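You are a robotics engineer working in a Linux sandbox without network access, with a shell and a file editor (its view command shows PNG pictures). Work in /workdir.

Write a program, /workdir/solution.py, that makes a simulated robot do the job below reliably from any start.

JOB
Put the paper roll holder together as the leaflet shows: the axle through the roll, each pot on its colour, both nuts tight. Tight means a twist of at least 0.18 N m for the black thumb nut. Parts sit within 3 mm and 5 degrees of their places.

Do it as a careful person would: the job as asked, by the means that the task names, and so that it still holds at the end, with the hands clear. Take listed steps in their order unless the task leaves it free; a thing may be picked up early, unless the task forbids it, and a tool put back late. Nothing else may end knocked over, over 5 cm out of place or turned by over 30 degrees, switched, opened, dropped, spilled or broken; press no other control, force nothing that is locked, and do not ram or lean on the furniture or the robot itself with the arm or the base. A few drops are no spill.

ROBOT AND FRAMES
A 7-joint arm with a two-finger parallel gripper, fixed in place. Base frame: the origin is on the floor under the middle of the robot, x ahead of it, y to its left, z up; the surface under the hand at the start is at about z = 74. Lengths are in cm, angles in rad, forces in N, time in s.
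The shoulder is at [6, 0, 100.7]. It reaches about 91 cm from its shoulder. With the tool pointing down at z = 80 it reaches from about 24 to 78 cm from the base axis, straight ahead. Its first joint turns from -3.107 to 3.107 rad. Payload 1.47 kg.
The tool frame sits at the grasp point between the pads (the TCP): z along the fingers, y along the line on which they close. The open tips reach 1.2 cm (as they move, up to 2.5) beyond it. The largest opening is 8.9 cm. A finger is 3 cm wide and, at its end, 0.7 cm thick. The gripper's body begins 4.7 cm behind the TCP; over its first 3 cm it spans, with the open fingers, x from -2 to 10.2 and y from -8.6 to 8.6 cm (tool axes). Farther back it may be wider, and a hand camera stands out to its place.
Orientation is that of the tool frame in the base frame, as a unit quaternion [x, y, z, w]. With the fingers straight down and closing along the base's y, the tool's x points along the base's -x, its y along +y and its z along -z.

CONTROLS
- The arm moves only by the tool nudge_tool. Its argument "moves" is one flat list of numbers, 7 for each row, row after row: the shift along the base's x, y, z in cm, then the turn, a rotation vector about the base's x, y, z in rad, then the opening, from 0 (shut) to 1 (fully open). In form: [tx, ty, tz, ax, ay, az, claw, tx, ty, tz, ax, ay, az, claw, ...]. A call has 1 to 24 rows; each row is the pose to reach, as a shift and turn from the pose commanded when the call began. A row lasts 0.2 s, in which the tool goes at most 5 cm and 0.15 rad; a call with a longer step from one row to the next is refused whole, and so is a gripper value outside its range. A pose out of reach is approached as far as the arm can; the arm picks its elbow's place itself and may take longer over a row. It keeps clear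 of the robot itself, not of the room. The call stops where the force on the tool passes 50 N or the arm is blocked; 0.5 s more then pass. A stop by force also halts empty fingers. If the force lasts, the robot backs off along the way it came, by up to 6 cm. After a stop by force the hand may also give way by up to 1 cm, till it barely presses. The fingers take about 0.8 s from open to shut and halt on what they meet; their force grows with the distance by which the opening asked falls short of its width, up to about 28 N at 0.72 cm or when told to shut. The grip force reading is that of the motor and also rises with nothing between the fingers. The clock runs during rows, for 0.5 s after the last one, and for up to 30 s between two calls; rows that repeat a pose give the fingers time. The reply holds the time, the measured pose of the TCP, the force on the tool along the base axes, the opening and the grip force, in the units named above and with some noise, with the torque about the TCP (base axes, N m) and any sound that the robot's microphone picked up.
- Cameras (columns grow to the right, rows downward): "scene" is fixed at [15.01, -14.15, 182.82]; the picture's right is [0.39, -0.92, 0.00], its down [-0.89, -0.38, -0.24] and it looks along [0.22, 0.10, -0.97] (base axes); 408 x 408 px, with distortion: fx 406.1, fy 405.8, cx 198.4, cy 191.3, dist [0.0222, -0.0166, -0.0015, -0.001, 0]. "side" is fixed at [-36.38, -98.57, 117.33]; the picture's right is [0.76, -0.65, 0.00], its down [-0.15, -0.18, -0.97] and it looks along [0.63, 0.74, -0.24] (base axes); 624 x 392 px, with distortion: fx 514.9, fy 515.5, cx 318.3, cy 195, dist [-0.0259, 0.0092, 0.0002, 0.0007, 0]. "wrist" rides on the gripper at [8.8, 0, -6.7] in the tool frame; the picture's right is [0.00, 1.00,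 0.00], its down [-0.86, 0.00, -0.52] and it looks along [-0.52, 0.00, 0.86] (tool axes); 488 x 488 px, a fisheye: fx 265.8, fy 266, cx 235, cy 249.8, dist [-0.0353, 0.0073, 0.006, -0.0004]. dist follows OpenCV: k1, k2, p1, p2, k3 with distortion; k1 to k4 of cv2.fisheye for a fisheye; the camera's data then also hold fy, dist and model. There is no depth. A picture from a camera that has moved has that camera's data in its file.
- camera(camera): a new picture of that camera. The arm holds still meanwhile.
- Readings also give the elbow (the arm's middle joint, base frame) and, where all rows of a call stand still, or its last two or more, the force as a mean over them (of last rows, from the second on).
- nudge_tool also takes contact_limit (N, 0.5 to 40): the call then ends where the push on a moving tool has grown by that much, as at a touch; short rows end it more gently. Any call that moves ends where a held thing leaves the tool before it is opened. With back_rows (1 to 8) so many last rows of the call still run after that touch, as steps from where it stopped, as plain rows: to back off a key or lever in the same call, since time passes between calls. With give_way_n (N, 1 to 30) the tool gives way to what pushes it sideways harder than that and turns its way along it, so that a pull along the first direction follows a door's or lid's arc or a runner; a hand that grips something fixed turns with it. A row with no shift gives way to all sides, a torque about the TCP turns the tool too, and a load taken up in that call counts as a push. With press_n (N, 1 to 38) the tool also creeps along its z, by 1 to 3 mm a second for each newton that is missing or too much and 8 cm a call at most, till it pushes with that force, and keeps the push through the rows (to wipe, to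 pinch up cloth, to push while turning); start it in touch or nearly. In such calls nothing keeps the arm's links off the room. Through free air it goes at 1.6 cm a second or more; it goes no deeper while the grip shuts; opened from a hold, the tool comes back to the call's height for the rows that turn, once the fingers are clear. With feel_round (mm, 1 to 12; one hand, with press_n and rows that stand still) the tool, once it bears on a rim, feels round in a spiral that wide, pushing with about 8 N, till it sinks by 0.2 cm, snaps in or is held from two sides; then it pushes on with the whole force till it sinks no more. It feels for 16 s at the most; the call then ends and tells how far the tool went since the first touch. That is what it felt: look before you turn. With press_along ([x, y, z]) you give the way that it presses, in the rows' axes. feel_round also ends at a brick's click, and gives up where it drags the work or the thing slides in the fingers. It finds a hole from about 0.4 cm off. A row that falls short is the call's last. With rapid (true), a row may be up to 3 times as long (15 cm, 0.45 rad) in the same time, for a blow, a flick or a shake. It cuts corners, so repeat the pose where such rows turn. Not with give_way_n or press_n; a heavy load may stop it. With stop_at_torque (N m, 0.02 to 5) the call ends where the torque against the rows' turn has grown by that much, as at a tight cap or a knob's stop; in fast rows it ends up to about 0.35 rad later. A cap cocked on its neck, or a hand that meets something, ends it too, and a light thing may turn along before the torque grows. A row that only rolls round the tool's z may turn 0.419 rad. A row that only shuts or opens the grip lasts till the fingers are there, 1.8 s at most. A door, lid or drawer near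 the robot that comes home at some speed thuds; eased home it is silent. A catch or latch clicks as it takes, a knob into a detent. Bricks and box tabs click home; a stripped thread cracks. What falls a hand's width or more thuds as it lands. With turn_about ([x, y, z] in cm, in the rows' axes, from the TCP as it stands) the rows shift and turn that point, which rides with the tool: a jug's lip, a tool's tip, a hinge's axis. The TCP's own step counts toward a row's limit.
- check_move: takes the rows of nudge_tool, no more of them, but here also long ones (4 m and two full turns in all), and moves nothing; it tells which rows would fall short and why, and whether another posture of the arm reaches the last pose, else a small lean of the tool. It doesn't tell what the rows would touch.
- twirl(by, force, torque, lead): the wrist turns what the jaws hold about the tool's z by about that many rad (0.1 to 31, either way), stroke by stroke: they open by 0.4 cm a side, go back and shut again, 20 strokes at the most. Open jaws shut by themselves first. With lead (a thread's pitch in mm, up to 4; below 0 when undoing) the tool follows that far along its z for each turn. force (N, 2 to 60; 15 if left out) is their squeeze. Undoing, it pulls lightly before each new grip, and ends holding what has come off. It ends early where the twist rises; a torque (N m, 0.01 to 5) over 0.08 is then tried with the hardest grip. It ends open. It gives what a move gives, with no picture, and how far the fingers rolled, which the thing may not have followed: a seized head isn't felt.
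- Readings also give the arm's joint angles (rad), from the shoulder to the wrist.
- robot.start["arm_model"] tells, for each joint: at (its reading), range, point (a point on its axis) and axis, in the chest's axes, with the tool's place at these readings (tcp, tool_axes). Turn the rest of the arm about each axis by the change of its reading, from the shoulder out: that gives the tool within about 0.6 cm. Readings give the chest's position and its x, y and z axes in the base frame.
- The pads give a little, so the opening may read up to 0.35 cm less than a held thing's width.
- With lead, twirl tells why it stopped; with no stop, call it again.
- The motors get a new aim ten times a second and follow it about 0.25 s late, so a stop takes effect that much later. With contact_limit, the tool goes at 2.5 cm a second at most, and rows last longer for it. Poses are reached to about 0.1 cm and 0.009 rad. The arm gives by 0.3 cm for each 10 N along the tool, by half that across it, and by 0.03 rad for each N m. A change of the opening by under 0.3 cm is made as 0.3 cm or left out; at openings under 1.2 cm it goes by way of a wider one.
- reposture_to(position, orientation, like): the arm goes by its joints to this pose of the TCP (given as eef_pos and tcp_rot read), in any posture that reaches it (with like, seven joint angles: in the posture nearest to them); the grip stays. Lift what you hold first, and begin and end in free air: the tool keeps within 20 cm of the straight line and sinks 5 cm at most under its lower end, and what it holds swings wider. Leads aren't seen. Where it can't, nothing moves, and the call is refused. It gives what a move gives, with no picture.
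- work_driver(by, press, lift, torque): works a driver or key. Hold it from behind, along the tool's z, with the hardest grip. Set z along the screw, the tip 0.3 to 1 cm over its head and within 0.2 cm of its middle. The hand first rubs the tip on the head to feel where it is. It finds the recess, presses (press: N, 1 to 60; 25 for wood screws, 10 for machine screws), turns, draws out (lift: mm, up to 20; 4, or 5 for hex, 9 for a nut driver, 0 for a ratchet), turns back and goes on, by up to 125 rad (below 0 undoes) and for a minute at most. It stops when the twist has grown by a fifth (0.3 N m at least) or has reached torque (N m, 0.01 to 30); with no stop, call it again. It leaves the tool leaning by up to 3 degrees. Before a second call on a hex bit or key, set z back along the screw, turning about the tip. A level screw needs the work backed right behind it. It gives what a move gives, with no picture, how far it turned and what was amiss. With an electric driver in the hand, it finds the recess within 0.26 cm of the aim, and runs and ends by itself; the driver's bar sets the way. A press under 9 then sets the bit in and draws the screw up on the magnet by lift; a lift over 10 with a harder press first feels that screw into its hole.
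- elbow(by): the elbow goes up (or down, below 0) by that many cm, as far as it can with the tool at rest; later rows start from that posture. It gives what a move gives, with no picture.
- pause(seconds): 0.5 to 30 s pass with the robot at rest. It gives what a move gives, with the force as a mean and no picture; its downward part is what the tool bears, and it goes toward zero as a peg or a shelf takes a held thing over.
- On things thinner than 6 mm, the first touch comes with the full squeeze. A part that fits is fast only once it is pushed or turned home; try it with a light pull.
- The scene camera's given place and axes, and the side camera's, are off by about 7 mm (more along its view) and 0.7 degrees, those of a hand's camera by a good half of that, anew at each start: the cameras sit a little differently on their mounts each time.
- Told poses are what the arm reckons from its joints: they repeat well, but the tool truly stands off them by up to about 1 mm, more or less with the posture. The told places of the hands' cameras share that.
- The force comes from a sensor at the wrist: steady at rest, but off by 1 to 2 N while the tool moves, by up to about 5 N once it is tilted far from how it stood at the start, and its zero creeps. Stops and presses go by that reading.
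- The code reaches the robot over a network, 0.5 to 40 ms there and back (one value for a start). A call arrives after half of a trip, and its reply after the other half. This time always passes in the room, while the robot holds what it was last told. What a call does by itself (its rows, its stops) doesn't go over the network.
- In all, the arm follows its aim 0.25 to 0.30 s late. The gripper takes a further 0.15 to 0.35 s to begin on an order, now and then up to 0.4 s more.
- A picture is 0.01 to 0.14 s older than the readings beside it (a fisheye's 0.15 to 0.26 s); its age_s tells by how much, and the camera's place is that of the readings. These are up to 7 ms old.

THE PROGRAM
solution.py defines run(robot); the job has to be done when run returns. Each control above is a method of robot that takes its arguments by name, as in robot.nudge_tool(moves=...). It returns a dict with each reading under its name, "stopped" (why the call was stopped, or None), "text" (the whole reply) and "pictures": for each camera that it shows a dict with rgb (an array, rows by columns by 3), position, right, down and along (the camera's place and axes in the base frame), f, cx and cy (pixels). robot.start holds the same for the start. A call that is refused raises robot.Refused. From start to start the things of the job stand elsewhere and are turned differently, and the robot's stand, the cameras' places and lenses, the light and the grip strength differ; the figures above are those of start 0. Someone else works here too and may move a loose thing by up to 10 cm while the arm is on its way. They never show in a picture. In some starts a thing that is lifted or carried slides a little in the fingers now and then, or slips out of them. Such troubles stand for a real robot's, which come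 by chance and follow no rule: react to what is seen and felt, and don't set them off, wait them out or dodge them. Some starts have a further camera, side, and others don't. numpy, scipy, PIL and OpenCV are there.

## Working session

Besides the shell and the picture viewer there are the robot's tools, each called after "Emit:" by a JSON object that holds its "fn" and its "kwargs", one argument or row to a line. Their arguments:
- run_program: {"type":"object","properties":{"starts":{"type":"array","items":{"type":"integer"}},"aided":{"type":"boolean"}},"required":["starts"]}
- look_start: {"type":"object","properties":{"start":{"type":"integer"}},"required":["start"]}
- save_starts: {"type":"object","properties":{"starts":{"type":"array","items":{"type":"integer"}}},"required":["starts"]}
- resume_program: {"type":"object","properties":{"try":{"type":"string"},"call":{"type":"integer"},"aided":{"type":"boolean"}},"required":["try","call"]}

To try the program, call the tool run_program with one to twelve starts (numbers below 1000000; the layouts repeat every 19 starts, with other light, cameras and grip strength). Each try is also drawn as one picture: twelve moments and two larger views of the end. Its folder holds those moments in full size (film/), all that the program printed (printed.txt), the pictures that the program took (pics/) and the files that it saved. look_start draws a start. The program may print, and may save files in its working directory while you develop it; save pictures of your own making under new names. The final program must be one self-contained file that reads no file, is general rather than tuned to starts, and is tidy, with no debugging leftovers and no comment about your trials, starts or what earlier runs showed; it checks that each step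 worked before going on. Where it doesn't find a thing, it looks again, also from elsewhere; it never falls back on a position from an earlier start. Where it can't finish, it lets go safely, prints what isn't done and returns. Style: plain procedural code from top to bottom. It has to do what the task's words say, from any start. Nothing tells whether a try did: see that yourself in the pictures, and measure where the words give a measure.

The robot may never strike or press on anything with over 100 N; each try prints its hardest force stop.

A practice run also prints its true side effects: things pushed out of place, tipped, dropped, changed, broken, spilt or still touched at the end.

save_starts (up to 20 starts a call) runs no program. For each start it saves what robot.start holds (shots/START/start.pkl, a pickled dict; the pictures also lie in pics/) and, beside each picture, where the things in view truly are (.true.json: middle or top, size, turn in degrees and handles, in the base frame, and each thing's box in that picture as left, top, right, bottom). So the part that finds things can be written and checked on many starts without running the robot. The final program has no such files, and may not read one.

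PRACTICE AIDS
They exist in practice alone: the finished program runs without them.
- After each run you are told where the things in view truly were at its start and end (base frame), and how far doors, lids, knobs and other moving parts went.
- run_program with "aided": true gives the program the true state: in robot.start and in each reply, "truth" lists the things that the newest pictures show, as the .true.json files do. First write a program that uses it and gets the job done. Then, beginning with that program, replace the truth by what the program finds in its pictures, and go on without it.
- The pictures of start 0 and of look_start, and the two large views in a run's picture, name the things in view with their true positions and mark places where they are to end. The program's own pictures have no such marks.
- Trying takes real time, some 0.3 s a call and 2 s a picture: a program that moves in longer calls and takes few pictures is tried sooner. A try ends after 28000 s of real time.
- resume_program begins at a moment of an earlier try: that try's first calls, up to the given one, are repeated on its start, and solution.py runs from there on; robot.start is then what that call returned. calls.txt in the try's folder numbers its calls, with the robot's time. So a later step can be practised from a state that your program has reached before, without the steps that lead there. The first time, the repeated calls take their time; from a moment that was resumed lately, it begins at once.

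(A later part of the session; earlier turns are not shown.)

```bash
cd /workdir; cat src/s3_vision.py src/s4_find.py
```

```text
# ---------------------------------------------------------------- pictures

def camera_pose(picture):
    """A camera's pose as the robot tells it."""
    pose = shift(*picture["position"])
    pose[:3, :3] = np.transpose([picture["right"], picture["down"], picture["along"]])
    return pose


def camera_of(view):
    """The hand camera's pose for a picture, with the measured error of its mount taken out."""
    return view["told"] @ state["mount"]


def project(view, points):
    """Pixels of points in the hand camera's fisheye picture."""
    camera = camera_of(view)
    local = (points - camera[:3, 3]) @ camera[:3, :3]
    radius = np.hypot(local[..., 0], local[..., 1]) + 1e-9
    angle = np.minimum(np.arctan2(radius, local[..., 2]), 1.4)
    scale = angle * np.polyval(view["lens"], angle * angle) / radius
    return local[..., :2] * scale[..., None] * view["focal"] + view["centre"]


def sample(image, pixels):
    """An image's values between its pixels; zero outside it."""
    flat = pixels.reshape(-1, 2)
    grid = np.resize(flat, (len(flat) // 1024 + 1, 1024, 2)).astype(np.float32)
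    values = cv2.remap(image, grid, None, cv2.INTER_LINEAR)
    return values.reshape(-1, *image.shape[2:])[:len(flat)].reshape(*pixels.shape[:-1], *image.shape[2:])


def ramp(values, zero, one):
    return np.clip((values - zero) / (one - zero), 0, 1)


def paint_maps(view, rgb):
    """For each paint, how well each pixel matches it, after taking out the colour cast."""
    free = view["free"] > 0.5
    soft = cv2.GaussianBlur(rgb, (0, 0), 0.8) + 1
    pixels = soft[free & (soft.max(axis=2) > 40) & (soft.max(axis=2) < 240)][::5]
    chroma, cast = np.log(pixels / pixels.mean(axis=1, keepdims=True)), np.zeros(3)
    for tolerance in (0.3, 0.15):
        grey = np.ptp(chroma - cast, axis=1) < tolerance
        if grey.sum() > 100:
            cast = np.median(chroma[grey], axis=0)
    state["casts"].append(cast)
    gain = np.exp(-np.median(state["casts"], axis=0)).astype(np.float32)
    hue, strength, light = cv2.split(cv2.cvtColor(soft * gain, cv2.COLOR_RGB2HSV))
    hue = (hue + 60) % 360 - 60
    strength *= ramp(light, 6, 16)

    def band(low, high, least):
        return (ramp(hue, low - 3, low + 3) * ramp(hue, high + 3, high - 3)
                * ramp(strength, least - 0.06, least + 0.06))

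    yellow = band(34, 72, 0.38) * ramp(strength + 0.02 * (hue - 40), 0.58, 0.7)
    greyness = ramp(strength, 0.3, 0.16)
    level = np.log(light + 8)
    size = int(np.clip(2.2 * view["focal"][0] / max(camera_of(view)[2, 3] - state["table"], 8), 7, 61)) | 1
    hollow = cv2.morphologyEx(level, cv2.MORPH_BLACKHAT, np.ones((size, size)))
    disc, small = [cv2.getStructuringElement(cv2.MORPH_ELLIPSE, (width, width)) for width in (size, size // 2 + 2 | 1)]
    ring = small - cv2.erode(small, None, borderValue=0)
    bores = cv2.dilate(ramp(cv2.erode(level, ring) - level, 0.05, 0.3), disc) * greyness
    dark = np.maximum(bores, ramp(hollow, 0.08, 0.5) * np.maximum(greyness, ramp(light, 45, 25)))
    wood = band(19, 62, 0.2) * (1 - yellow)
    white = ramp(strength, 0.24, 0.14) * ramp(light / np.percentile(light[free], 97), 0.5, 0.75)
    white = cv2.morphologyEx(cv2.erode(white, np.ones((3, 3))), cv2.MORPH_CLOSE, np.ones((2 * size + 1,) * 2))
    slope = np.hypot(*[length(cv2.Sobel(np.log(soft + 12), -1, *order)) for order in ((1, 0), (0, 1))])
    maps = [band(-25, 17, 0.33), yellow, band(80, 148, 0.32), band(207, 255, 0.32), band(150, 200, 0.28), wood,
            white, dark, ramp(slope / np.median(slope[free]), 2.0, 6.0)]
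    return {paint: image.astype(np.float32) for paint, image in zip(PAINTS, maps)}


def make_view(picture, tool, opening):
    told = camera_pose(picture)
    told[:3, 3] = carry(tool, state["eye"][:3, 3])
    view = {"told": told, "tool": tool, "lens": np.r_[picture["dist"][::-1], 1],
            "focal": np.array([picture["f"], picture["fy"]]), "centre": np.array([picture["cx"], picture["cy"]])}
    rgb = picture["rgb"].astype(np.float32)
    rows, columns = np.indices(rgb.shape[:2])
    free = np.hypot(columns - picture["cx"], rows - picture["cy"]) < 0.97 * picture["f"]
    free = (free & (rows < picture["cy"] + 0.57 * picture["f"])).astype(np.uint8)
    for part in hand_parts(round(opening, 1))[:8]:
        hull = cv2.convexHull(project(view, carry(tool, part)).astype(np.int32))
        cv2.fillConvexPoly(free, hull, 0)
    margin = 7 if state["calibrated"] else 41
    view["free"] = cv2.erode(free, np.ones((margin, margin)), borderValue=1).astype(np.float32)
    view["free"][:3], view["free"][:, :3], view["free"][:, -3:] = 0, 0, 0
    view["paints"] = paint_maps(view, rgb)
    view["image"] = cv2.GaussianBlur(np.sqrt(rgb + 10), (0, 0), 0.6)
    view["grain"] = np.median(length(np.diff(view["image"], axis=1))[view["free"][:, 1:] > 0]) + 0.02
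    return view


def take_view():
    """A picture of the hand camera, once the arm has come to rest."""
    state["reading"] = state["robot"].pause(seconds=0.5)
    picture = state["robot"].camera(camera="wrist")["pictures"]["wrist"]
    return make_view(picture, tool_pose(), state["reading"]["opening"])


def known_in(view):
    """Poses of the things on the table and in the hand when a picture was taken."""
    return {**places, **{name: view["tool"] @ grip for name, grip in held.items()}}


def unhidden(eye, points, things, but):
    """Which points none of the things hides from an eye."""
    seen, sights = np.ones(len(points), bool), points - eye
    for name, pose in things.items():
        centre = pose[:3, 3] - eye
        share = np.clip(sights @ centre / (sights * sights).sum(axis=1), 0, 1)
        near = seen & (length(share[:, None] * sights - centre) < MODELS[name]["radius"])
        if name in but or not near.any():
            continue
        planes = MODELS[name]["solids"][0]
        start = planes[:, :3] @ carry(inverse(pose), eye) + planes[:, 3] + (0.2 if name in SUPPORTS else -0.05)
        rate = sights[near] @ pose[:3, :3] @ planes[:, :3].T + 1e-9
        cross = -start / rate
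        seen[near] = (np.where(rate < 0, cross, 0).max(axis=1).clip(0)
                      > np.where(rate > 0, cross, 1).min(axis=1).clip(None, 1))
    return seen


def in_sight(view, points, but):
    """Which points show in a picture, as far as the hand and the other known things tell."""
    seen = sample(view["free"], project(view, points)) > 0.99
    seen[seen] = unhidden(camera_of(view)[:3, 3], points[seen], known_in(view), but)
    return seen


def edges_in(view, name, pose, by_paint):
    """The model's edge samples that show in a picture, with their pixels and outward pixel normals."""
    edges = MODELS[name]["edges"].copy()
    sights = carry(inverse(pose), camera_of(view)[:3, 3]) - edges[:, :3]
    one, other = (sights * edges[:, 6:9]).sum(axis=1) > 0, (sights * edges[:, 9:12]).sum(axis=1) > 0
    if by_paint:
        edges = edges[(one != other) & (edges[:, 13] >= 0)]
    else:
        edges = edges[((edges[:, 12] >= SHARP) & (one | other)) | ((edges[:, 12] == ROUND) & (one != other))]
    edges = placed(edges, pose)
    edges = edges[in_sight(view, edges[:, :3], [name])]
    points = edges[:, :3]
    pixels = project(view, points)
    along = unit(project(view, points + 0.01 * edges[:, 3:6]) - pixels)
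    normals = along[:, ::-1] * (1, -1)
    outward = project(view, points + 0.01 * (edges[:, 6:9] + edges[:, 9:12])) - pixels
    normals *= np.where(((outward * normals).sum(axis=1) < 0) | (edges[:, 12] == MOUTH), -1, 1)[:, None]
    return edges, pixels, normals


def peaks(response, offsets, reach):
    """For each row the offset and the height of its best peak, nearer ones being preferred."""
    before, middle, after = response[:, :-2], response[:, 1:-1], response[:, 2:]
    tops = middle * (middle >= before) * (middle >= after)
    best = np.arange(len(tops)), (tops * np.exp(-(offsets[1:-1] / reach) ** 2)).argmax(axis=1)
    bend = np.minimum(before[best] - 2 * middle[best] + after[best], -1e-9)
    fraction = np.clip(0.5 * (before[best] - after[best]) / bend, -1, 1)
    return offsets[1:-1][best[1]] + fraction * (offsets[1] - offsets[0]), tops[best]


def paint_steps(view, edges, pixels, normals, reach):
    """Where along each normal the thing's paint ends, and how clearly."""
    offsets = np.arange(-14, 15) * max(reach / 9, 0.5)
    lines = pixels[:, None] + offsets[:, None] * normals[:, None]
    profile = np.zeros(lines.shape[:2])
    for paint in np.unique(edges[:, 13]):
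        profile[edges[:, 13] == paint] = sample(view["paints"][PAINTS[int(paint)]], lines[edges[:, 13] == paint])
    sums = np.cumsum(profile, axis=1)
    response = (2 * sums[:, 4:-4] - sums[:, :-8] - sums[:, 8:]) / 4
    free = sample(view["free"], lines) > 0.99
    response *= free[:, 2:-6] & free[:, 7:-1]
    offset, height = peaks(response, offsets[4:-4] + (offsets[1] - offsets[0]) / 2, 1.5 * reach)
    return offset, ramp(height, 0.15, 0.6)


def picture_steps(view, edges, pixels, normals, reach):
    """Where along each normal the picture has an edge, and how clearly."""
    offsets = np.arange(-reach - 1.5, reach + 1.6, 0.375)
    lines = pixels[:, None] + offsets[:, None] * normals[:, None]
    along = (normals[:, ::-1] * (1, -1))[:, None]
    profile = sum(sample(view["image"], lines + side * along) for side in (-1.5, -0.5, 0.5, 1.5)) / 4
    steps = profile[:, 4:] - profile[:, :-4]
    steps[edges[:, 12] == MOUTH] = steps[edges[:, 12] == MOUTH].clip(0)
    offset, height = peaks(length(steps), offsets[2:-2], reach)
    return offset, ramp(height / view["grain"], 1.5, 4.0)


def pixels_per_cm(view, pose):
    return view["focal"][0] / max(gap(camera_of(view), pose), 8)


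def constraints(view, name, pose, reach, by_paint):
    """Edge points, how a shift of each moves it across its edge in pixels, the offsets found and weights."""
    edges, pixels, normals = edges_in(view, name, pose, by_paint)
    points = edges[:, :3]
    offset, clear = (paint_steps if by_paint else picture_steps)(view, edges, pixels, normals, reach)
    slopes = np.stack([((project(view, points + 0.01 * axis) - pixels) * normals).sum(axis=1) * 100
                       for axis in (X, Y, Z)], axis=1)
    scale = max(0.4, reach / (2 if by_paint else 3.5))
    return points, slopes, offset, clear / (1 + (offset / scale) ** 2) / (2.5 * scale) ** 2


def stages(view, name, pose, rough):
    """The reach in pixels of each round of a fit, and whether it goes by paint; rough is the doubt in cm."""
    scale = pixels_per_cm(view, pose)
    by_paint = rough >= 1 and kind_of(name) not in ("nut", "axle")
    coarse = [(max(3.0, share * rough * scale), by_paint) for share in (1, 1, 0.6, 0.35, 0.2) if share * rough > 0.25]
    return coarse + [(max(reach, cm * scale), False) for reach, cm in ((3, 0.25), (2, 0.15), (1.5, 0.1), (1.5, 0.07))]


def fit(name, guess, views, doubt, rough, frame=np.eye(4)):
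    """The pose near a guess at which a model's edges best match the pictures.

    doubt tells how far the guess may be off: three shifts and three turns, in the axes of frame.
    """
    axes = np.kron(np.eye(2), frame[:3, :3])
    prior = axes @ np.diag(1 / np.square(doubt)) @ axes.T
    pose = guess
    for rounds in zip(*[stages(view, name, guess, rough) for view in views]):
        matrix = prior + np.diag([2.0] * 3 + [2.0 * MODELS[name]["radius"] ** 2] * 3)
        pull = prior @ np.r_[(guess - pose)[:3, 3], turn_of(guess @ inverse(pose))]
        for view, (reach, by_paint) in zip(views, rounds):
            points, slopes, offset, weight = constraints(view, name, pose, reach, by_paint)
            rows = np.c_[slopes, np.cross(points - pose[:3, 3], slopes)]
            matrix += rows.T @ (weight[:, None] * rows)
            pull += rows.T @ (weight * offset)
        step = np.linalg.solve(matrix, pull)
        pose = moved(pose, step[:3], step[3:])
    return pose


def nut_likeness(name, pose, views):
    """How clearly the pictures show a nut's dark bore in its grey face, or its dark outline; its face may glare."""
    bores, rims = [0.0], [0.0]
    for view in views:
        sight = unit(carry(inverse(pose), camera_of(view)[:3, 3]))[2]
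        rings = np.vstack([circle(radius, corners=12) for radius in (0.2, 0.75)])
        rings = carry(pose, np.c_[rings, np.full(24, np.sign(sight) * NUT_HEIGHT / 2)])
        if abs(sight) > 0.3 and in_sight(view, rings, [name]).all():
            bore, face = sample(view["image"], project(view, rings)).reshape(2, 12, 3)
            grey = ramp(np.ptp(face.mean(axis=0)) / face.mean(), 0.25, 0.15)
            bores.append(grey * (face.sum(axis=1).min() / np.percentile(bore.sum(axis=1), 25) - 1))
        edges, pixels, normals = edges_in(view, name, pose, True)
        reach = max(2.2, 0.18 * pixels_per_cm(view, pose))
        outer, inner = [sample(view["image"], pixels + way * reach * normals).sum(axis=1) for way in (1, -1)]
        rims += list(outer / (inner + 1e-6) - 1)
    return max(ramp(max(bores), 0.05, 0.25), ramp(np.percentile(rims, 35), 0.02, 0.14))


def likeness(name, pose, views):
    """How far the colours inside its outline bear out that a thing is at a pose."""
    if name in NUTS and len(views) > 1:
        return nut_likeness(name, pose, views)
    if name in NUTS + ["base", "axle", "roll"]:
        return 1.0
    cloud, painted = MODELS[name]["cloud"], [0.0]
    inside = carry(pose, 0.7 * cloud[::len(cloud) // 40 + 1] + 0.3 * cloud.mean(axis=0))
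    for view in views:
        pixels = project(view, inside[in_sight(view, inside, [name])])
        painted += list(sample(view["paints"][MODELS[name]["paint"]], pixels))
    return ramp(np.mean(painted), 0.1, 0.55)


def agreement(name, pose, views):
    """The share of a model's edges that the pictures bear out, and their number less those they don't."""
    good, count = 0.0, 0
    for view in views:
        near = max(0.9, 0.07 * pixels_per_cm(view, pose))
        edges, pixels, normals = edges_in(view, name, pose, False)
        offset, clear = picture_steps(view, edges, pixels, normals, 1.5 * near)
        good += (clear * ramp(abs(offset), 1.5 * near, 0.5 * near)).sum()
        count += len(edges)
    good *= likeness(name, pose, views)
    return good / max(count, 36 * len(views)), good - 0.45 * count


def calibrate(views, rough, height_doubt=1.0):
    """Fits the base and the error of the camera's mount together, and with them the table's height."""
    first = places["base"]
    slack = np.zeros((len(views), 3))
    prior = 1 / np.square([3, 3, height_doubt, 0.002, 0.002, 0.1] + [0.7] * 3 + [0.012] * 3 + [0.03] * slack.size)
    for rounds in zip(*[stages(view, "base", first, rough) for view in views]):
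        base = places["base"]
        matrix = np.diag(prior)
        pull = prior * np.r_[(first - base)[:3, 3], turn_of(first @ inverse(base)),
                             -state["mount"][:3, 3], -turn_of(state["mount"]), -slack.ravel()]
        for index, (view, (reach, by_paint)) in enumerate(zip(views, rounds)):
            points, slopes, offset, weight = constraints(view, "base", moved(base, slack[index]), reach, by_paint)
            camera = camera_of(view)
            rows = np.zeros((len(points), len(prior)))
            rows[:, :12] = np.c_[slopes, np.cross(points - base[:3, 3], slopes), -slopes @ view["told"][:3, :3],
                                 -np.cross(points - camera[:3, 3], slopes) @ view["told"][:3, :3]]
            rows[:, 12 + 3 * index:15 + 3 * index] = slopes
            matrix += rows.T @ (weight[:, None] * rows)
            pull += rows.T @ (weight * offset)
        step = np.linalg.solve(matrix, pull)
        places["base"] = moved(base, step[:3], step[3:6])
        state["mount"] = moved(state["mount"], step[6:9], step[9:12])
        slack += step[12:].reshape(-1, 3)
    state["table"] = places["base"][2, 3] - BASE_THICK


# ---------------------------------------------------------------- finding things

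LEVEL = (3, 3, 0.01, 0.001, 0.001, 0.3)     # doubts for a fit: the thing lies flat at a known height,
FLAT = (3, 3, 0.5, 0.001, 0.001, 0.3)       # at some height,
FREE = (3, 3, 1.0, 0.5, 0.5, 0.5)           # or it may lie in any way
GOOD = 0.48                                 # the share of its edges that a thing must show


def level_at(points):
    """The height of the table, or of the board that lies on it, under each point."""
    levels = np.full(len(points), state["table"])
    for name in SUPPORTS:
        if name in places:
            local = carry(inverse(places[name]), points)
            levels[(abs(local[:, :2]) < MODELS[name]["corners"].max(axis=0)[:2]).all(axis=1)] = places[name][2, 3]
    return levels


def rests(name):
    """The usual ways in which a thing lies on a surface at z = 0, each with the turn after which it repeats."""
    on_side, on_face = turn(PI / 2 * X), turn(PI / 2 * Y)
    return {
        "base": [(shift(z=BASE_THICK), 2 * PI)],
        "board": [(shift(z=BOARD_THICK), PI)],
        "leaflet": [(shift(), 2 * PI)],
        "pot": [(shift(z=POT_HEIGHT / 2), 0), (shift(z=POT_RADIUS) @ on_side, PI)],
        "cheek": [(shift(z=CHEEK_HEIGHT / 2 - BOARD_SLOT_DEPTH), PI),
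                  (shift(z=CHEEK_THICK / 2) @ on_face, PI), (shift(z=CHEEK_WIDTH / 2) @ on_side, PI)],
        "roll": [(shift(z=ROLL_RADIUS - 0.6), PI), (shift(z=ROLL_RADIUS), PI)],
        "axle": [(shift(z=AXLE_RADIUS + 1), PI), (shift(z=AXLE_RADIUS), PI)],
        "bar": [(shift(z=BAR_THICK / 2 + 0.8), PI), (shift(z=BAR_THICK / 2), PI)],
        "nut": [(shift(z=NUT_HEIGHT / 2), 0), (shift(z=NUT_RADIUS) @ on_side, PI)],
    }[kind_of(name)]


def probes(name, rest):
    """Groups of points round a resting thing, each with a paint and a weight: above 0 where it should show."""
    model = MODELS[name]
    cloud = carry(rest, model["cloud"])
    cloud = cloud[np.random.default_rng(0).permutation(len(cloud))[:30]]
    corners = carry(rest, model["corners"])
    middle, half = (corners.max(axis=0) + corners.min(axis=0)) / 2, np.ptp(corners, axis=0) / 2
    inside = middle + (cloud - middle) * (1 - np.clip(half / 4, 0.3, 1.0) / half)
    footprint = corners[ConvexHull(corners[:, :2]).vertices, :2]
    border = np.vstack([edge((*a, 0), (*b, 0), out, out, 0.2) for a, b, out in sides(footprint)])
    border = border[np.linspace(0, len(border), 24, endpoint=False).astype(int)]
    outline = border[:, :3] + Z * middle[2]
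    outside = outline + 1.2 * border[:, 6:9]
    if name == "leaflet":
        inside, outside = [cloud + (cloud - cloud.mean(axis=0)) * share for share in (-0.1, 0.15)]
    groups = [(inside, model["paint"], 1.0), (outside, model["paint"], -0.7)]
    if name == "base":
        groups += [(carry(rest, np.c_[circle(1.2, x, RECESS_Y, 4), np.full(4, -0.5)]), colour, 0.5)
                   for colour, x in RECESS_X.items()]
    if kind_of(name) == "nut":
        groups += [(outline, "edge", 0.7), (outside, "edge", -0.5)]
    if name == "axle":
        groups = [(inside, "wood", 0.5), (outline, "edge", 1.0), (outside, "edge", -0.5)]
    return middle, half, groups


def paint_at(views, paint, points, least=False):
    """The paint at points: its mean, or its least, over the pictures that show them."""
    values, seen = [], []
    for view in views:
        pixels = project(view, points)
        values.append(sample(view["paints"][paint], pixels))
        seen.append(sample(view["free"], pixels) > 0.5)
    values, seen = np.array(values), np.array(seen)
    if least:
        return np.where(seen.any(axis=0), np.where(seen, values, 1).min(axis=0), 0.4)
    return ((values * seen).sum(axis=0) + 0.06) / (seen.sum(axis=0) + 0.2)


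def taken(name, points):
    """Which points lie in another known thing."""
    result = np.zeros(len(points), bool)
    for other, pose in places.items():
        if other != name and (other in SUPPORTS) == (name in SUPPORTS) and {name, other} != {"axle", "roll"}:
            result |= distance_to(other, pose, points) < (6 if name in SUPPORTS else 0.3)
    return result


def sweep(name, views, centre, radius, count):
    """The resting poses within radius of a centre that best match the paints in the pictures."""
    model, found = MODELS[name], []
    for rest, period in rests(name):
        middle, half, groups = probes(name, rest)
        steps = np.clip(half[:2] / 3, 0.4, 1.2 if name in SUPPORTS else 2.0)
        grid = np.stack(np.meshgrid(*[np.arange(-radius, radius, step) for step in steps], 0), axis=-1).reshape(-1, 3)
        grid = grid[length(grid) < radius]
        for yaw in np.arange(0, period + 1e-6, np.clip(1.6 * steps.min() / half[:2].max(), 0.05, PI / 6)):
            if name == "leaflet" and np.cos(yaw - bearing(shift(*centre))) < 0.6:
                continue
            spin = turn(yaw * Z)
            spots = carry(spin, grid) + centre
            spots[:, 2] = state["table"] if name in SUPPORTS + ["leaflet"] else level_at(spots)
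            tests = spots[:, None] + carry(spin, groups[0][0][:3])
            spots = spots[paint_at(views, model["paint"], tests).mean(axis=1) > (0.12 if name in NUTS else 0.4)]
            spots = spots[~taken(name, spots + middle)]
            if len(spots):
                score = sum(weight * paint_at(views, paint, spots[:, None] + carry(spin, points),
                                              weight < 0 and name != "leaflet").mean(axis=1)
                            for points, paint, weight in groups)
                for _ in range(count):
                    best = score.argmax()
                    found.append((score[best], shift(*spots[best]) @ spin @ rest))
                    score[length(spots - spots[best]) < 2.5] = -9
    poses = []
    for score, pose in sorted(found, key=lambda entry: -entry[0]):
        if score > 0.1 and len(poses) < count and all(gap(pose, other) > 0.6 * model["radius"] + 1 for other in poses):
            poses.append(pose)
    return poses


def other_ways(name, pose):
    """Poses at the same place from which to try again: the thing's rests, and leaning ones."""
    kind, at = kind_of(name), shift(*pose[:3, 3])
    if kind in ("pot", "nut"):
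        return [at] + [at @ turn(yaw * Z) @ turn(lean * X) for lean, turns in ((PI / 2, 4), (PI / 4, 6))
                       for yaw in np.arange(turns) * (PI if lean > 1 else 2 * PI) / turns]
    if kind == "cheek":
        return [at @ turn(yaw * Z) @ turn(lean * Y) @ turn(roll * X) for yaw in np.arange(8) * PI / 4
                for lean in (0, 0.5, 1.1) for roll in (0, PI / 2) if lean or yaw < PI]
    if kind in ("roll", "axle", "bar"):
        return [pose @ turn(pitch * Y) @ turn(roll * X) for pitch in (-0.3, -0.12, 0.12, 0.3)
                for roll in ((0, PI / 4, PI / 2, -PI / 4) if kind == "bar" else (0,))]
    return []


def flips(name):
    """Half turns that leave a thing's outline almost as it was."""
    return {"pot": [turn(PI * X)], "cheek": [turn(PI * axis) for axis in (X, Y, Z)]}.get(kind_of(name), [])


def clearest(views, name, pose):
    """The three nearest pictures that show a thing."""
    points = carry(pose, MODELS[name]["cloud"][::5])
    worth = [in_sight(view, points, [name]).mean() * pixels_per_cm(view, pose) for view in views]
    return [views[index] for index in np.argsort(worth)[::-1][:3]]


def best_fit(name, starts, views, doubt, rough, frame=np.eye(4)):
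    """The best of the fits from several starts, with its share and merit."""
    fits = [fit(name, start, views, doubt, rough, frame) for start in starts]
    fits = [pose for pose in fits if not taken(name, pose[None, :3, 3])[0]]
    return max([(pose, *agreement(name, pose, views)) for pose in fits], key=lambda entry: entry[2],
               default=(None, 0.0, -np.inf))


def settled(name, pose):
    """The pose tipped into the nearest way of lying flat."""
    up, axis = pose[2, :3], round_axis(name)
    ups = [X, Y, Z, -X, -Y, -Z] if axis is None else [axis, -axis, unit(up - (up @ axis) * axis)]
    up = pose[:3, :3] @ max(ups, key=lambda direction: direction @ up)
    return moved(pose, 0, unit(np.cross(up, Z)) * np.arccos(min(up[2], 1)))


def polish(name, starts, views, doubt, rough):
    """The best fit from the starts, tried again flipped and a little aside in case it took one edge for another."""
    best = best_fit(name, starts, views, doubt, rough)
    changes = [way * size * np.eye(6)[index] for index, size in enumerate((0.3, 0.3, 0.3, 0.2, 0.2))
               for way in (-1, 1) if doubt[index] > size]
    for rough in () if best[0] is None else (0.7, 0) if doubt == FREE else (0,):
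        ways = [moved(best[0] @ flip, change[:3], change[3:])
                for flip in [np.eye(4)] + flips(name) for change in [np.zeros(6)] + changes]
        best = max(best, best_fit(name, ways, views, doubt, rough), key=lambda entry: entry[2])
    return best


def rather(plain, other, margin):
    """The plainer of two fits, unless the other is clearly better."""
    return other if other[1] > plain[1] + margin and other[2] > plain[2] else plain


def flat_fit(name, guess, views, rough):
    """The best fit of a thing lying flat, at the height of one of its rests if that does about as well."""
    starts = [settled(name, guess)]
    if name in NUTS:
        lying = shift(*guess[:2, 3], level_at(guess[None, :3, 3])[0] + NUT_HEIGHT / 2)
        starts += [lying @ shift(*aside) for aside in [(0, 0), *circle(0.7, corners=5)]]
    flat = polish(name, starts, views, FLAT, rough)
    if flat[0] is None:
        return flat
    corners, starts = MODELS[name]["corners"], []
    for rest, _ in rests(name):
        rise = level_at(flat[0][None, :3, 3])[0] + rest[2, 3] - flat[0][2, 3]
        if abs(rise) < 1.2 and abs(np.ptp(corners @ rest[2, :3]) - np.ptp(corners @ flat[0][2, :3])) < 0.2:
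            starts.append(moved(flat[0], rise * Z))
    return rather(polish(name, starts, views, LEVEL, 0), flat, 0.12)


def refine(name, guess, views, enough=0.8):
    """The pose, share and merit of a thing near a guess; with less than enough, other ways to lie are tried."""
    rough = 0.7 if name in NUTS else 1.2
    if name == "leaflet":
        return best_fit(name, [fit(name, guess, views, (9, 9, 0.01, 0.001, 0.001, 0.5), 6)], views, LEVEL, 1.5)
    views = clearest(views, name, guess)
    if name in SUPPORTS:
        starts = [guess @ shift(*aside) for aside in ((0, 0), (-3, 0), (3, 0), (0, -3), (0, 3))]
        return best_fit(name, starts, views, LEVEL, 2 * rough)
    flat = flat_fit(name, guess, views, rough)
    if flat[1] >= enough:
        return flat
    free = polish(name, [guess] + other_ways(name, guess), views, FREE, rough)
    if free[0] is None:
        return flat
    flat = max(flat, flat_fit(name, free[0], views, 0), key=lambda entry: entry[2])
    leaning = abs(free[0] - settled(name, free[0])).max() > (0.33 if name in NUTS else 0.12)
    return rather(flat, free, 0.06 if leaning else 0.2)


def oddness(name, pose):
    """How much it speaks against a nut at a pose that it floats, lies far from the boards or was missed there."""
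    points = carry(pose, MODELS[name]["cloud"])
    away = min(distance_to(other, places[other], points).min() for other in SUPPORTS if other in places)
    return (0.3 * (abs((points[:, 2] - level_at(points)).min()) > 0.4) + 0.02 * max(0.0, away - 8)
            + 0.2 * sum(gap(pose, miss) < 2 for miss in state["misses"]))


def top_towards(name, pose, side):
    """The pose, or for a nut its turned-over twin if that has its top nearer to a side; its faces look alike."""
    return pose @ turn(PI * X) if name in NUTS and pose[:3, 2] @ side < 0 else pose


def search(name, views, centre, radius, wanted=1):
    """The likeliest poses of a thing within radius of a centre, the best first."""
    starts = sweep(name, views, centre, radius, wanted + {"nut": 6, "axle": 8}.get(kind_of(name), 2))
    found = [refine(name, start, views, 0) for start in starts]
    if sum(share > 0.75 for _, share, _ in found) < wanted:
        found[:wanted + 1] = [refine(name, start, views) for start in starts[:wanted + 1]]
    found = [(share - (oddness(name, pose) if name in NUTS else 0), pose) for pose, share, _ in found if share > 0.35]
    poses = []
    for _, pose in sorted(found, key=lambda entry: -entry[0]):
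        if all(gap(pose, other) > 1.5 for other in poses):
            poses.append(top_towards(name, pose, Z))
    return poses
```

```bash
cd /workdir; cat src/s5_look.py src/s6_handle.py
```

```text
# ---------------------------------------------------------------- looking

def viewpoint(target, yaw, tilt, distance):
    """The tool pose at which the hand camera looks at a point from a distance."""
    return shift(*target) @ tool_down(yaw, tilt) @ shift(*-carry(state["eye"], distance * Z))


def look_down(angles, reach=50):
    """Pictures from high above the table, at these bearings."""
    views = []
    for angle in angles:
        spot = carry(shift(*SHOULDER[:2], state["table"]) @ turn(angle * Z), reach * X)
        if travel(viewpoint(spot, angle, 0.54, 47)):
            views.append(take_view())
    return views


def look_at(target, count=2, distance=20, but=(), side=0 * Z):
    """Close pictures of a point from different sides, or from as near as can be to a given side."""
    options = list(product(np.arange(12) * PI / 6, (0.0, 0.35, 0.7, -0.3), (0, 9)))
    poses = np.array([viewpoint(target, yaw, tilt, distance + more) for yaw, tilt, more in options])
    eyes = (poses @ state["eye"])[:, :3, 3]
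    costs = np.array([0.6 * abs(tilt) + 0.15 * more for _, tilt, more in options])
    costs += [0 if unhidden(eye, np.array([target]), places, but)[0] else 3 for eye in eyes]
    costs -= 6 * unit(eyes - target) @ side
    views = []
    for _ in range(count):
        total = costs + [0.25 * length(turn_of(pose @ inverse(state["aim"]))) for pose in poses]
        for view in views:
            total += 3 * ramp(length(unit(eyes - target) - unit(camera_of(view)[:3, 3] - target)), 0.8, 0)
        free = (pose for pose in poses[total.argsort()] if room_at(pose) > 2.5 and posture_for(pose) is not None)
        if any(travel(pose) for pose in islice(free, 4)):
            views.append(take_view())
    return views


def set_place(name, pose):
    """Enters where a thing is, a round one with its y axis level; what is mounted on the base goes with that."""
    axis = round_axis(name)
    if axis is not None:
        pose = pose @ turn(np.arctan2(-pose[2, 1], pose[2, :3] @ np.cross(axis, Y)) * axis)
    if name == "base":
        places.update({part: pose @ inverse(places[name]) @ places[part] for part in state["mounted"]})
    places[name] = pose


def recheck(name, views):
    """Measures a thing's place on its level again; false if it should show in the pictures and does not."""
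    if sum(len(edges_in(view, name, places[name], False)[0]) for view in views) < 30:
        return True
    doubt = (0.3, 0.3, 0.003, 0.001, 0.001, 0.015)
    pose, share, _ = max([best_fit(name, [places[name]], views, doubt, rough) for rough in (0, 1.0)],
                         key=lambda entry: entry[2])
    if share > GOOD - 0.08:
        set_place(name, pose)
    return share > GOOD - 0.08


def depth_of_mouth(name, pose, views):
    """How much a lying pot's upper end looks like a mouth, which darkens towards the eye; a bottom does the opposite."""
    disc = np.c_[np.vstack([circle(radius, corners=16) for radius in (0.6, 1.2, 1.8)]), np.full(48, POT_HEIGHT / 2)]
    total = 0.0
    for view in views:
        sight = unit(carry(inverse(pose), camera_of(view)[:3, 3]) - POT_HEIGHT / 2 * Z)
        seen = disc[in_sight(view, carry(pose, disc), [name])]
        if sight[2] > 0.25 and len(seen) > 20:
            light = sample(view["image"], project(view, carry(pose, seen))).max(axis=1)
            total -= sight[2] * np.polyfit(seen[:, :2] @ unit(sight[:2]), np.log(light), 1)[0]
    return total


def right_way_round(name, pose, views):
    """The pose of a lying pot, after a look at each of its ends."""
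    for side in (-1, 1):
        views = views + look_at(carry(pose, side * POT_HEIGHT / 2 * Z), 1, 18, [name], side * pose[:3, 2])
    pose = max(pose, pose @ flips(name)[0], key=lambda way: depth_of_mouth(name, way, views))
    return fit(name, pose, views, (0.1, 0.1, 0.05, 0.01, 0.01, 0.03), 0)


def measure(name, guess):
    """Takes close pictures round a guess and enters the poses of the thing and its neighbours, if it is there."""
    spot = guess[:3, 3]
    views = look_at(spot, 2, max(20, 10 + 1.2 * MODELS[name]["radius"]), [name])
    if not views:
        return False
    for other in list(places):
        near = distance_to(other, places[other], spot[None])[0] < 8
        if near and other not in [name, "leaflet"] + state["mounted"]:
            recheck(other, views)
    best = refine(name, guess, views)
    if best[1] < 0.7:
        best = max([best] + [refine(name, start, views) for start in sweep(name, views, spot, 3, 1)],
                   key=lambda entry: entry[2])
    seated = [places["base"] @ seat for seat in seats(name) if gap(places["base"] @ seat, guess) < 0.5]
    best = rather(best_fit(name, seated, views, (0.1, 0.1, 0.03, 0.003, 0.003, 0.01), 0), best, 0.08)
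    if best[1] > GOOD:
        pose = top_towards(name, best[0], guess[:3, 2])
        set_place(name, right_way_round(name, pose, views) if name in POTS and abs(pose[2, 2]) < 0.6 else pose)
        if name in ("roll", "axle", "bar") and "roll board" in places:
            state["homes"].setdefault(name, inverse(places["roll board"]) @ best[0])
    return best[1] > GOOD


def locate(name):
    """Measures where a thing lies; if it is not where it was, looks for it nearby and then all over the table."""
    if name in places and measure(name, places[name]):
        return
    spots = [places[other][:3, 3] for other in [name] + SUPPORTS[::-1] if other in places]
    if name not in SUPPORTS:
        places.pop(name, None)
    for spot in spots:
        views = look_at(spot, 3, 32)
        if views and any(measure(name, guess) for guess in search(name, views, spot, 32)[:2]):
            return
    views = look_down(bearing(places["base"]) + np.linspace(-1.05, 1.05, 7), 58)
    if not (views and any(measure(name, guess) for guess in search(name, views, places["base"][:3, 3], 80)[:3])):
        raise Stuck("the %s is not to be seen" % name)


def find_base():
    """Finds the base from high above; gives the pictures of the table round it."""
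    start = bearing(state["aim"])
    for aside in np.array([0, 0.6, 1.2, -0.6, 1.8, -1.2]) * (-1 if start > 0.3 else 1):
        views = look_down([start + aside], 45)
        for guess in sweep("base", views, SHOULDER, 85, 1) if views else []:
            colours = [paint_at(views, colour, carry(guess, [(x, RECESS_Y, -0.5)])) for colour, x in RECESS_X.items()]
            if np.sum(colours) < 1.8:
                continue
            places["base"] = guess
            side = 1 if start + aside < bearing(guess) else -1
            views += look_down(bearing(guess) + side * np.linspace(-0.72, 0.72, 5))
            calibrate(views, 3)
            if agreement("base", places["base"], views)[0] > 0.6:
                return views
            places.clear()
            state.update(mount=np.eye(4), table=TABLE)
    raise Stuck("the base is not to be seen")


def touch_base():
    """The height of the base's top, felt with the shut finger tips."""
    spot = places["base"][:3, 3]
    pose = shift(*spot) @ shift(z=tip_reach(0)) @ tool_down(bearing(places["base"]) + PI / 2)
    set_opening(0)
    height = spot[2]
    if travel(moved(pose, 4 * Z)):
        if not move(moved(pose, 0.7 * Z), 0.6, contact_limit=4) and move(moved(pose, -0.7 * Z), 0.08, contact_limit=3):
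            state["reading"] = state["robot"].pause(seconds=0.5)
            height = tool_pose()[2, 3] - tip_reach(0) + TIP_GIVE
        move_by(6 * Z)
    set_opening(FULL_OPENING)
    return height


def enter(names, views, radius, near="base"):
    """Searches the pictures for things of one sort and enters those that show."""
    for name, pose in zip(names, search(names[0], views, places[near][:3, 3], radius, len(names))):
        set_place(name, pose)


def survey():
    """Finds the base, sets the camera right by it, and enters roughly where all else is."""
    views = find_base()
    enter(["leaflet"], views, 45)
    if "leaflet" not in places:
        enter(["leaflet"], views + look_down(bearing(places["base"]) + np.array([-0.25, 0.25]), 64), 55)
    close = look_at(places["base"][:3, 3], 3, 28)
    calibrate(views + close, 1)
    places["base"][2, 3] = touch_base()
    calibrate(views + close, 0, 0.01)
    state["calibrated"] = True
    for name in ("bar", "roll"):
        enter([name], views, 70)
        if name not in places:
            locate(name)
    middle = shift(*between(places["bar"], places["roll"], 0.5)[:2, 3], state["table"])
    for name in ("roll board", "axle"):
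        guess = middle @ turn(heading(places["bar"][:3, 0]) * Z) @ rests(name)[0][0]
        pose = refine(name, moved(guess, BOARD_THICK * Z * (name == "axle")), views, 0)[0]
        if pose is not None:
            set_place(name, pose)
    enter(["parts board"], views, 70)
    if "parts board" not in places:
        enter(["parts board"], look_down(bearing(places["base"]) + np.linspace(-1.05, 1.05, 4), 54), 70)
    if "parts board" in places:
        views = views[1:] + look_at(places["parts board"][:3, 3], 3, 32)
        recheck("parts board", views)
    for names in [[name] for name in POTS] + [CHEEKS, NUTS]:
        enter(names, views, *((38, "parts board") if "parts board" in places else (70, "base")))
    state["holes"] = [places[name] for name in CHEEKS if name in places]


# ---------------------------------------------------------------- taking hold and putting down
# A grip is a thing's pose in the tool frame. A goal is a thing's pose together with the
# step that leads from there back to where its straight way in begins.

PLAY = 0.5          # the gap between an open finger and the thing
STAND_OFF = 6.0     # how far back the hand begins and ends its way to a grip
MOST_LEAN = 1.1


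@lru_cache(maxsize=None)
def grips(name):
    """The ways to hold a thing, the plainest first: grip, width between the pads, cost."""
    every, few = sorted(range(-11, 13), key=abs), (0, 1, -1, 2, -2)
    corners = [(x, 1.95) for x in (0.6, -0.6, 1.1, -1.1)]
    # Cost, width, quarter turns about the thing's z, pitches in 15 degree steps, and the point
    # of the thing that is gripped with its x and z between the pads.
    rows = {
        "pot": [(0, 2 * POT_RADIUS, (0,), every, 0.8 * Z, [(0, 0.3), (0, 1.1)]),
                (0.6, 2 * POT_RADIUS, (0,), every[9:], -1.0 * Z, [(0, 0.8), (0, 1.6)])],
        "cheek": [(0, CHEEK_THICK, (1, 3), every, 1.0 * Z, [(0, 0), (0, 1.4)]),
                  (0.8, CHEEK_WIDTH, (0, 2), every, 2.0 * Z, [(0, 0.5), (0, 1.85)] + corners)],
        "roll": [(0, 2 * ROLL_RADIUS, (0,), few, 1.5 * X, [(0, 0.6), (0, 1.4)])],
        "axle": [(0, 2 * AXLE_RADIUS, (0,), (2,), -2.6 * X, [(0, 1.6)]),
                 (2, 2 * AXLE_RADIUS, (0,), (0, 1), -2.6 * X, [(0, 1.2), (0, 2.0), (0.8, 2.1)])],
        "bar": [(0, BAR_WIDTH, (0,), few, 2 * X, [(0, 1.5), (0, 2.15)])],
        "nut": [(0, 2 * NUT_RADIUS, (0,), every, 0 * Z, [(0, 2.1), (0, 1.6)] + corners + [(1.2, 2.15), (-1.2, 2.15)])],
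    }[kind_of(name)]
    result = []
    for cost, width, quarters, pitches, point, spots in rows:
        for quarter, pitch, (rank, (x, z)) in product(quarters, pitches, enumerate(spots)):
            grip = shift(x, 0, z) @ inverse(shift(*point) @ tool_down(quarter * PI / 2, pitch * PI / 12))
            if distance_to(name, grip, hand_cloud(width + 2 * PLAY)).min() > 0.35:
                result.append((grip, width, cost + 0.04 * abs(pitch) + 0.25 * rank))
    return result


def holds(name, goals, grip, facing=None):
    """The tool poses that give a grip on a thing at any of the goals, and a rough cost of each."""
    poses = np.array([pose for pose, _ in goals])
    tools = (poses[:, None] @ symmetries(name) @ inverse(grip)).reshape(-1, 4, 4)
    lean, roll = np.arccos(np.clip(-tools[:, 2, 2], -1, 1)), abs(tools[:, 2, 1])
    costs = lean + 2 * roll - 0.1 * (tools[:, :2, 0] * unit(tools[:, :2, 3] - SHOULDER[:2])).sum(axis=1) + 0.1
    if facing is not None:
        costs += 1.5 * length(tools[:, :3, 0] - facing)
    return tools, np.where((lean < MOST_LEAN + 0.15 * bool(held)) & (roll < 0.55), costs, np.inf)


def strain(name, tool, width, lead):
    """What it costs that the hand has little room at a tool pose and on its ways; infinite if it has none."""
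    ends = [tool, tool @ shift(z=-STAND_OFF), moved(tool, lead)]
    hand, least = hand_cloud(width + 2 * PLAY), 0.0 if held else 0.15
    if not all(within_reach(pose) for pose in ends):
        return np.inf
    if clearance(carry(tool, np.vstack([hand, hand_parts(round(width, 1))[0]])), [name]) < least:
        return np.inf
    way = [tool @ shift(z=-0.8), tool @ shift(z=-3), moved(tool, lead / 2)] + ends[1:]
    room = clearance(np.vstack([carry(pose, hand) for pose in way]), [name])
    if room < least + 0.05 or any(posture_for(pose) is None for pose in ends):
        return np.inf
    return 2.5 * max(0.0, 0.7 - room)


def best_hold(name, goals, grip, width, limit=np.inf, facing=None):
    """The cheapest tool pose below a limit for a grip at any of the goals: cost, pose and the goal's index."""
    tools, costs = holds(name, goals, grip, facing)
    best = (limit, None, None)
    for index in costs.argsort():
        if costs[index] >= best[0]:
            break
        which = index // len(symmetries(name))
        cost = costs[index] + strain(name, tools[index], width, goals[which][1])
        if cost < best[0] - 1e-6:
            best = (cost, tools[index], which)
    return best


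def plan(name, pose, goals, choices):
    """The best grip that suits both a thing's pose and one of the goals: grip, width, tool pose, goal's index."""
    start = [(pose, 5 * Z)]
    least = [[holds(name, ends, grip)[1].min() for ends in (start, goals)] for grip, _, _ in choices]
    best, bound = None, np.inf
    for (grip, width, cost), (take, put) in sorted(zip(choices, least), key=lambda pair: pair[0][2] + sum(pair[1])):
        if cost + take + put >= bound:
            break
        take, tool, _ = best_hold(name, start, grip, width, bound - cost - put)
        if tool is not None:
            put, end, which = best_hold(name, goals, grip, width, bound - cost - take)
            if end is not None:
                best, bound = (grip, width, tool, which), cost + take + put
    return best


def goals_on(anchor, goals):
    """Goals that are given in another thing's frame, in the robot's frame."""
    return [(places[anchor] @ pose, places[anchor][:3, :3] @ lead) for pose, lead in goals]


def load():
    """The name of the thing between the fingers."""
    return next(iter(held))


def holding():
    return bool(held) and state["reading"]["opening"] > 0.6 * state["width"]


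def regauge(view):
    """Measures how the load sits in the fingers; it may have slid in them."""
    name, tool = load(), view["tool"]
    pose = tool @ state["grip"]
    starts = [moved(pose, 0.15 * tool[:3, :3] @ aside) for aside in (0 * X, X, Y, Z, -X, -Y, -Z)]
    same = best_fit(name, starts, [view], (0.15, 0.15, 0.15, 0.003, 0.015, 0.003), 0, tool)
    grip = inverse(tool) @ same[0] if same[1] > 0.7 else state["grip"]
    if same[1] < 0.88:
        starts = [tool @ moved(inverse(tool) @ moved(pose, -fall * Z), 0, spin * Y)
                  for fall in np.arange(0, 3, 0.35) for spin in np.arange(-3, 4) * 0.11]
        slid = best_fit(name, starts, [view], (1, 0.1, 1, 0.003, 0.3, 0.003), 0.3, tool)
        pads = carry(tool, hand_parts(round(state["width"], 1))[0])
        clear = slid[1] > GOOD and rather(same, slid, 0.1 if slid[1] > 0.9 else 0.2) is slid
        if clear and distance_to(name, slid[0], pads).min() < 0.25:
            grip = state["grip"] = inverse(tool) @ slid[0]
    held.update({part: grip @ inverse(held[name]) @ held[part] for part in held})


def pick(name, grip, width, tool):
    """Takes a thing, after a last look at it, and lifts it clear."""
    set_opening(width + 2 * PLAY)
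    if not travel(tool @ shift(z=-STAND_OFF)):
        raise Stuck("there is no way to the %s" % name)
    before = places[name]
    pose, share, _ = best_fit(name, [before], [take_view()], (0.1, 0.1, 0.003, 0.001, 0.001, 0.003), 0)
    if share < 0.3 or gap(pose, before) > 0.35:
        raise Stuck("the %s has moved" % name)
    tool = pose @ inverse(before) @ tool
    if move(tool @ shift(z=-4)) or move(tool, 0.5, contact_limit=6):
        raise Stuck("the hand met something on its way to the %s" % name)
    if not -0.7 < set_opening(0) - width < 0.35:
        set_opening(width + 2 * PLAY)
        if name in NUTS:
            state["misses"].append(places.pop(name))
        raise Stuck("the fingers missed the %s" % name)
    state.update(grip=grip, width=width, origin=tool)
    held[name] = grip
    del places[name]
    if name == "roll":
        held["axle"] = inverse(tool) @ pose @ inverse(before) @ places.pop("axle")
    if move_by(2 * Z, 0.7) or move_by(2 * Z) or not holding():
        raise Stuck("the %s did not come up" % name)
    regauge(take_view())


def bring(anchor, goals, facing=None):
    """Carries the load to where its way in begins and looks there; gives the tool's pose at the goal."""
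    for visit in range(4):
        ends = goals_on(anchor, goals)
        _, tool, which = best_hold(load(), ends, held[load()], state["width"], facing=facing)
        if tool is None:
            break
        hover = moved(tool, ends[which][1])
        near = gap(hover, state["aim"]) < 1.2 and length(turn_of(hover @ inverse(state["aim"]))) < 0.06
        arrived = not move(hover, 1.0) if near else travel(hover)
        if not (arrived and holding()):
            break
        if near and visit:
            return tool
        view = take_view()
        regauge(view)
        if not recheck(anchor, [view]) and anchor in ("base", "roll") and not visit:
            if "roll" in held:
                break
            locate(anchor)
        goals, facing = [goals[which]], tool[:3, 0]
    raise Stuck("the %s did not get to its place" % load())


def lower(tool, depth):
    """Lowers the load until it bears; gives how much too high it then is."""
    if not move(moved(tool, (depth + 0.5) * Z), 0.5, contact_limit=5):
        move(moved(tool, -0.3 * Z), 0.2, contact_limit=5)
    if not holding():
        raise Stuck("the %s slipped out" % load())
    return tool_pose()[2, 3] - tool[2, 3]


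def release():
    """Lets the load go where it is and draws the hand back."""
    for name in list(held):
        set_place(name, state["aim"] @ held.pop(name))
    set_opening(state["width"] + 2 * PLAY)
    move(state["aim"] @ shift(z=-STAND_OFF), 1.5)


def free_spots(name):
    """Two flat places with room for a thing, as an anchor and a pose on it; near the robot if possible."""
    spots = [("base", shift(x, -3)) for x in (0, -4, 4)]
    spots += [("parts board", shift(x, y)) for x in (-9, -3, 3, 9) for y in (-7, 0, 7) if "parts board" in places]
    rated = []
    for anchor, spot in spots:
        pose = places[anchor] @ spot @ shift(z=1.5)
        rooms = [distance_to(other, places[other], pose[None, :3, 3])[0]
                 for other in places if other not in SUPPORTS + [name]]
        room = min(rooms + [gap(pose, hole) - 1 for hole in state["holes"]], default=20) - MODELS[name]["radius"]
        if room > 1 or kind_of(name) in ("roll", "axle", "bar"):
            awkward = abs(length((pose[:3, 3] - SHOULDER)[:2]) - 45) + 0.7 * length(spot[:3, 3])
            rated.append((min(room, 7) - 0.15 * awkward, anchor, spot))
    return [entry[1:] for entry in sorted(rated, key=lambda entry: -entry[0])[:2]]


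def stops(name, spot, ways):
    """Goals at which a thing can be left on a flat spot, lying in one of some ways."""
    result = []
    for way, yaw in product(ways, np.arange(12) * PI / 6):
        pose = turn(yaw * Z) @ way
        height = 0.05 - carry(pose, MODELS[name]["corners"])[:, 2].min() + 0.4 * (name in NUTS)
        result.append((spot @ moved(pose, height * Z), 3 * Z))
    return result


def parking(name):
    """Where a thing can be left for a while, as anchors with goals, the most useful first.

    A long thing goes back to its own rest. A nut is best left top up, or tipped so that it
    falls that way; else on its edge, from where it can be turned further; else upside down.
    """
    homes = [("roll board", [(state["homes"][name], 4 * Z)])] if name in state["homes"] else []
    if name in NUTS:
        groups = [[turn(np.radians(tip) * X) for tip in tips] for tips in ((0, 15, 30, 45), (90,), (180,))]
    else:
        ways = [rest @ flip for rest, _ in rests(name) for flip in [np.eye(4)] + flips(name)]
        groups = [{tuple(way[2, :3].round()): way for way in ways if way[2, 2] > -0.5}.values()]
    return homes + [(anchor, stops(name, spot, ways)) for ways in groups for anchor, spot in free_spots(name)]


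def put_down(anchor, goals):
    lower(bring(anchor, goals), 0.3)
    release()


def rearrange(name, goals, choices):
    """Lays a thing down elsewhere in such a way that it can be taken to one of its goals from there."""
    for anchor, ends in parking(name):
        ends = [end for end in ends if name in NUTS or plan(name, places[anchor] @ end[0], goals, choices)]
        way = plan(name, places[name], goals_on(anchor, ends), grips(name)) if ends else None
        if way is not None:
            pick(name, *way[:3])
            return put_down(anchor, ends if name in NUTS else [ends[way[3]]])
    raise Stuck("there is no room to take hold of the %s" % name)


def free_hand():
    """After a mishap: puts the load down, or notes where it fell, and draws the hand back."""
    if holding():
        for anchor, ends in parking(load()):
            with suppress(Stuck):
                if holding():
                    return put_down(anchor, ends)
    with suppress(Stuck):
        if holding():
            travel(moved(state["origin"], 4 * Z))
            move_by(-30 * Z, 0.5, contact_limit=4)
            return release()
    for name in list(held):
        pose = state["aim"] @ held.pop(name)
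        pose[2, 3] = level_at(pose[None, :3, 3])[0] + rests(name)[-1][0][2, 3]
        set_place(name, pose)
        set_opening(state["width"] + 2 * PLAY)
    if room_at(state["aim"]) < 2:
        move(state["aim"] @ shift(z=-STAND_OFF), 1.5)
```

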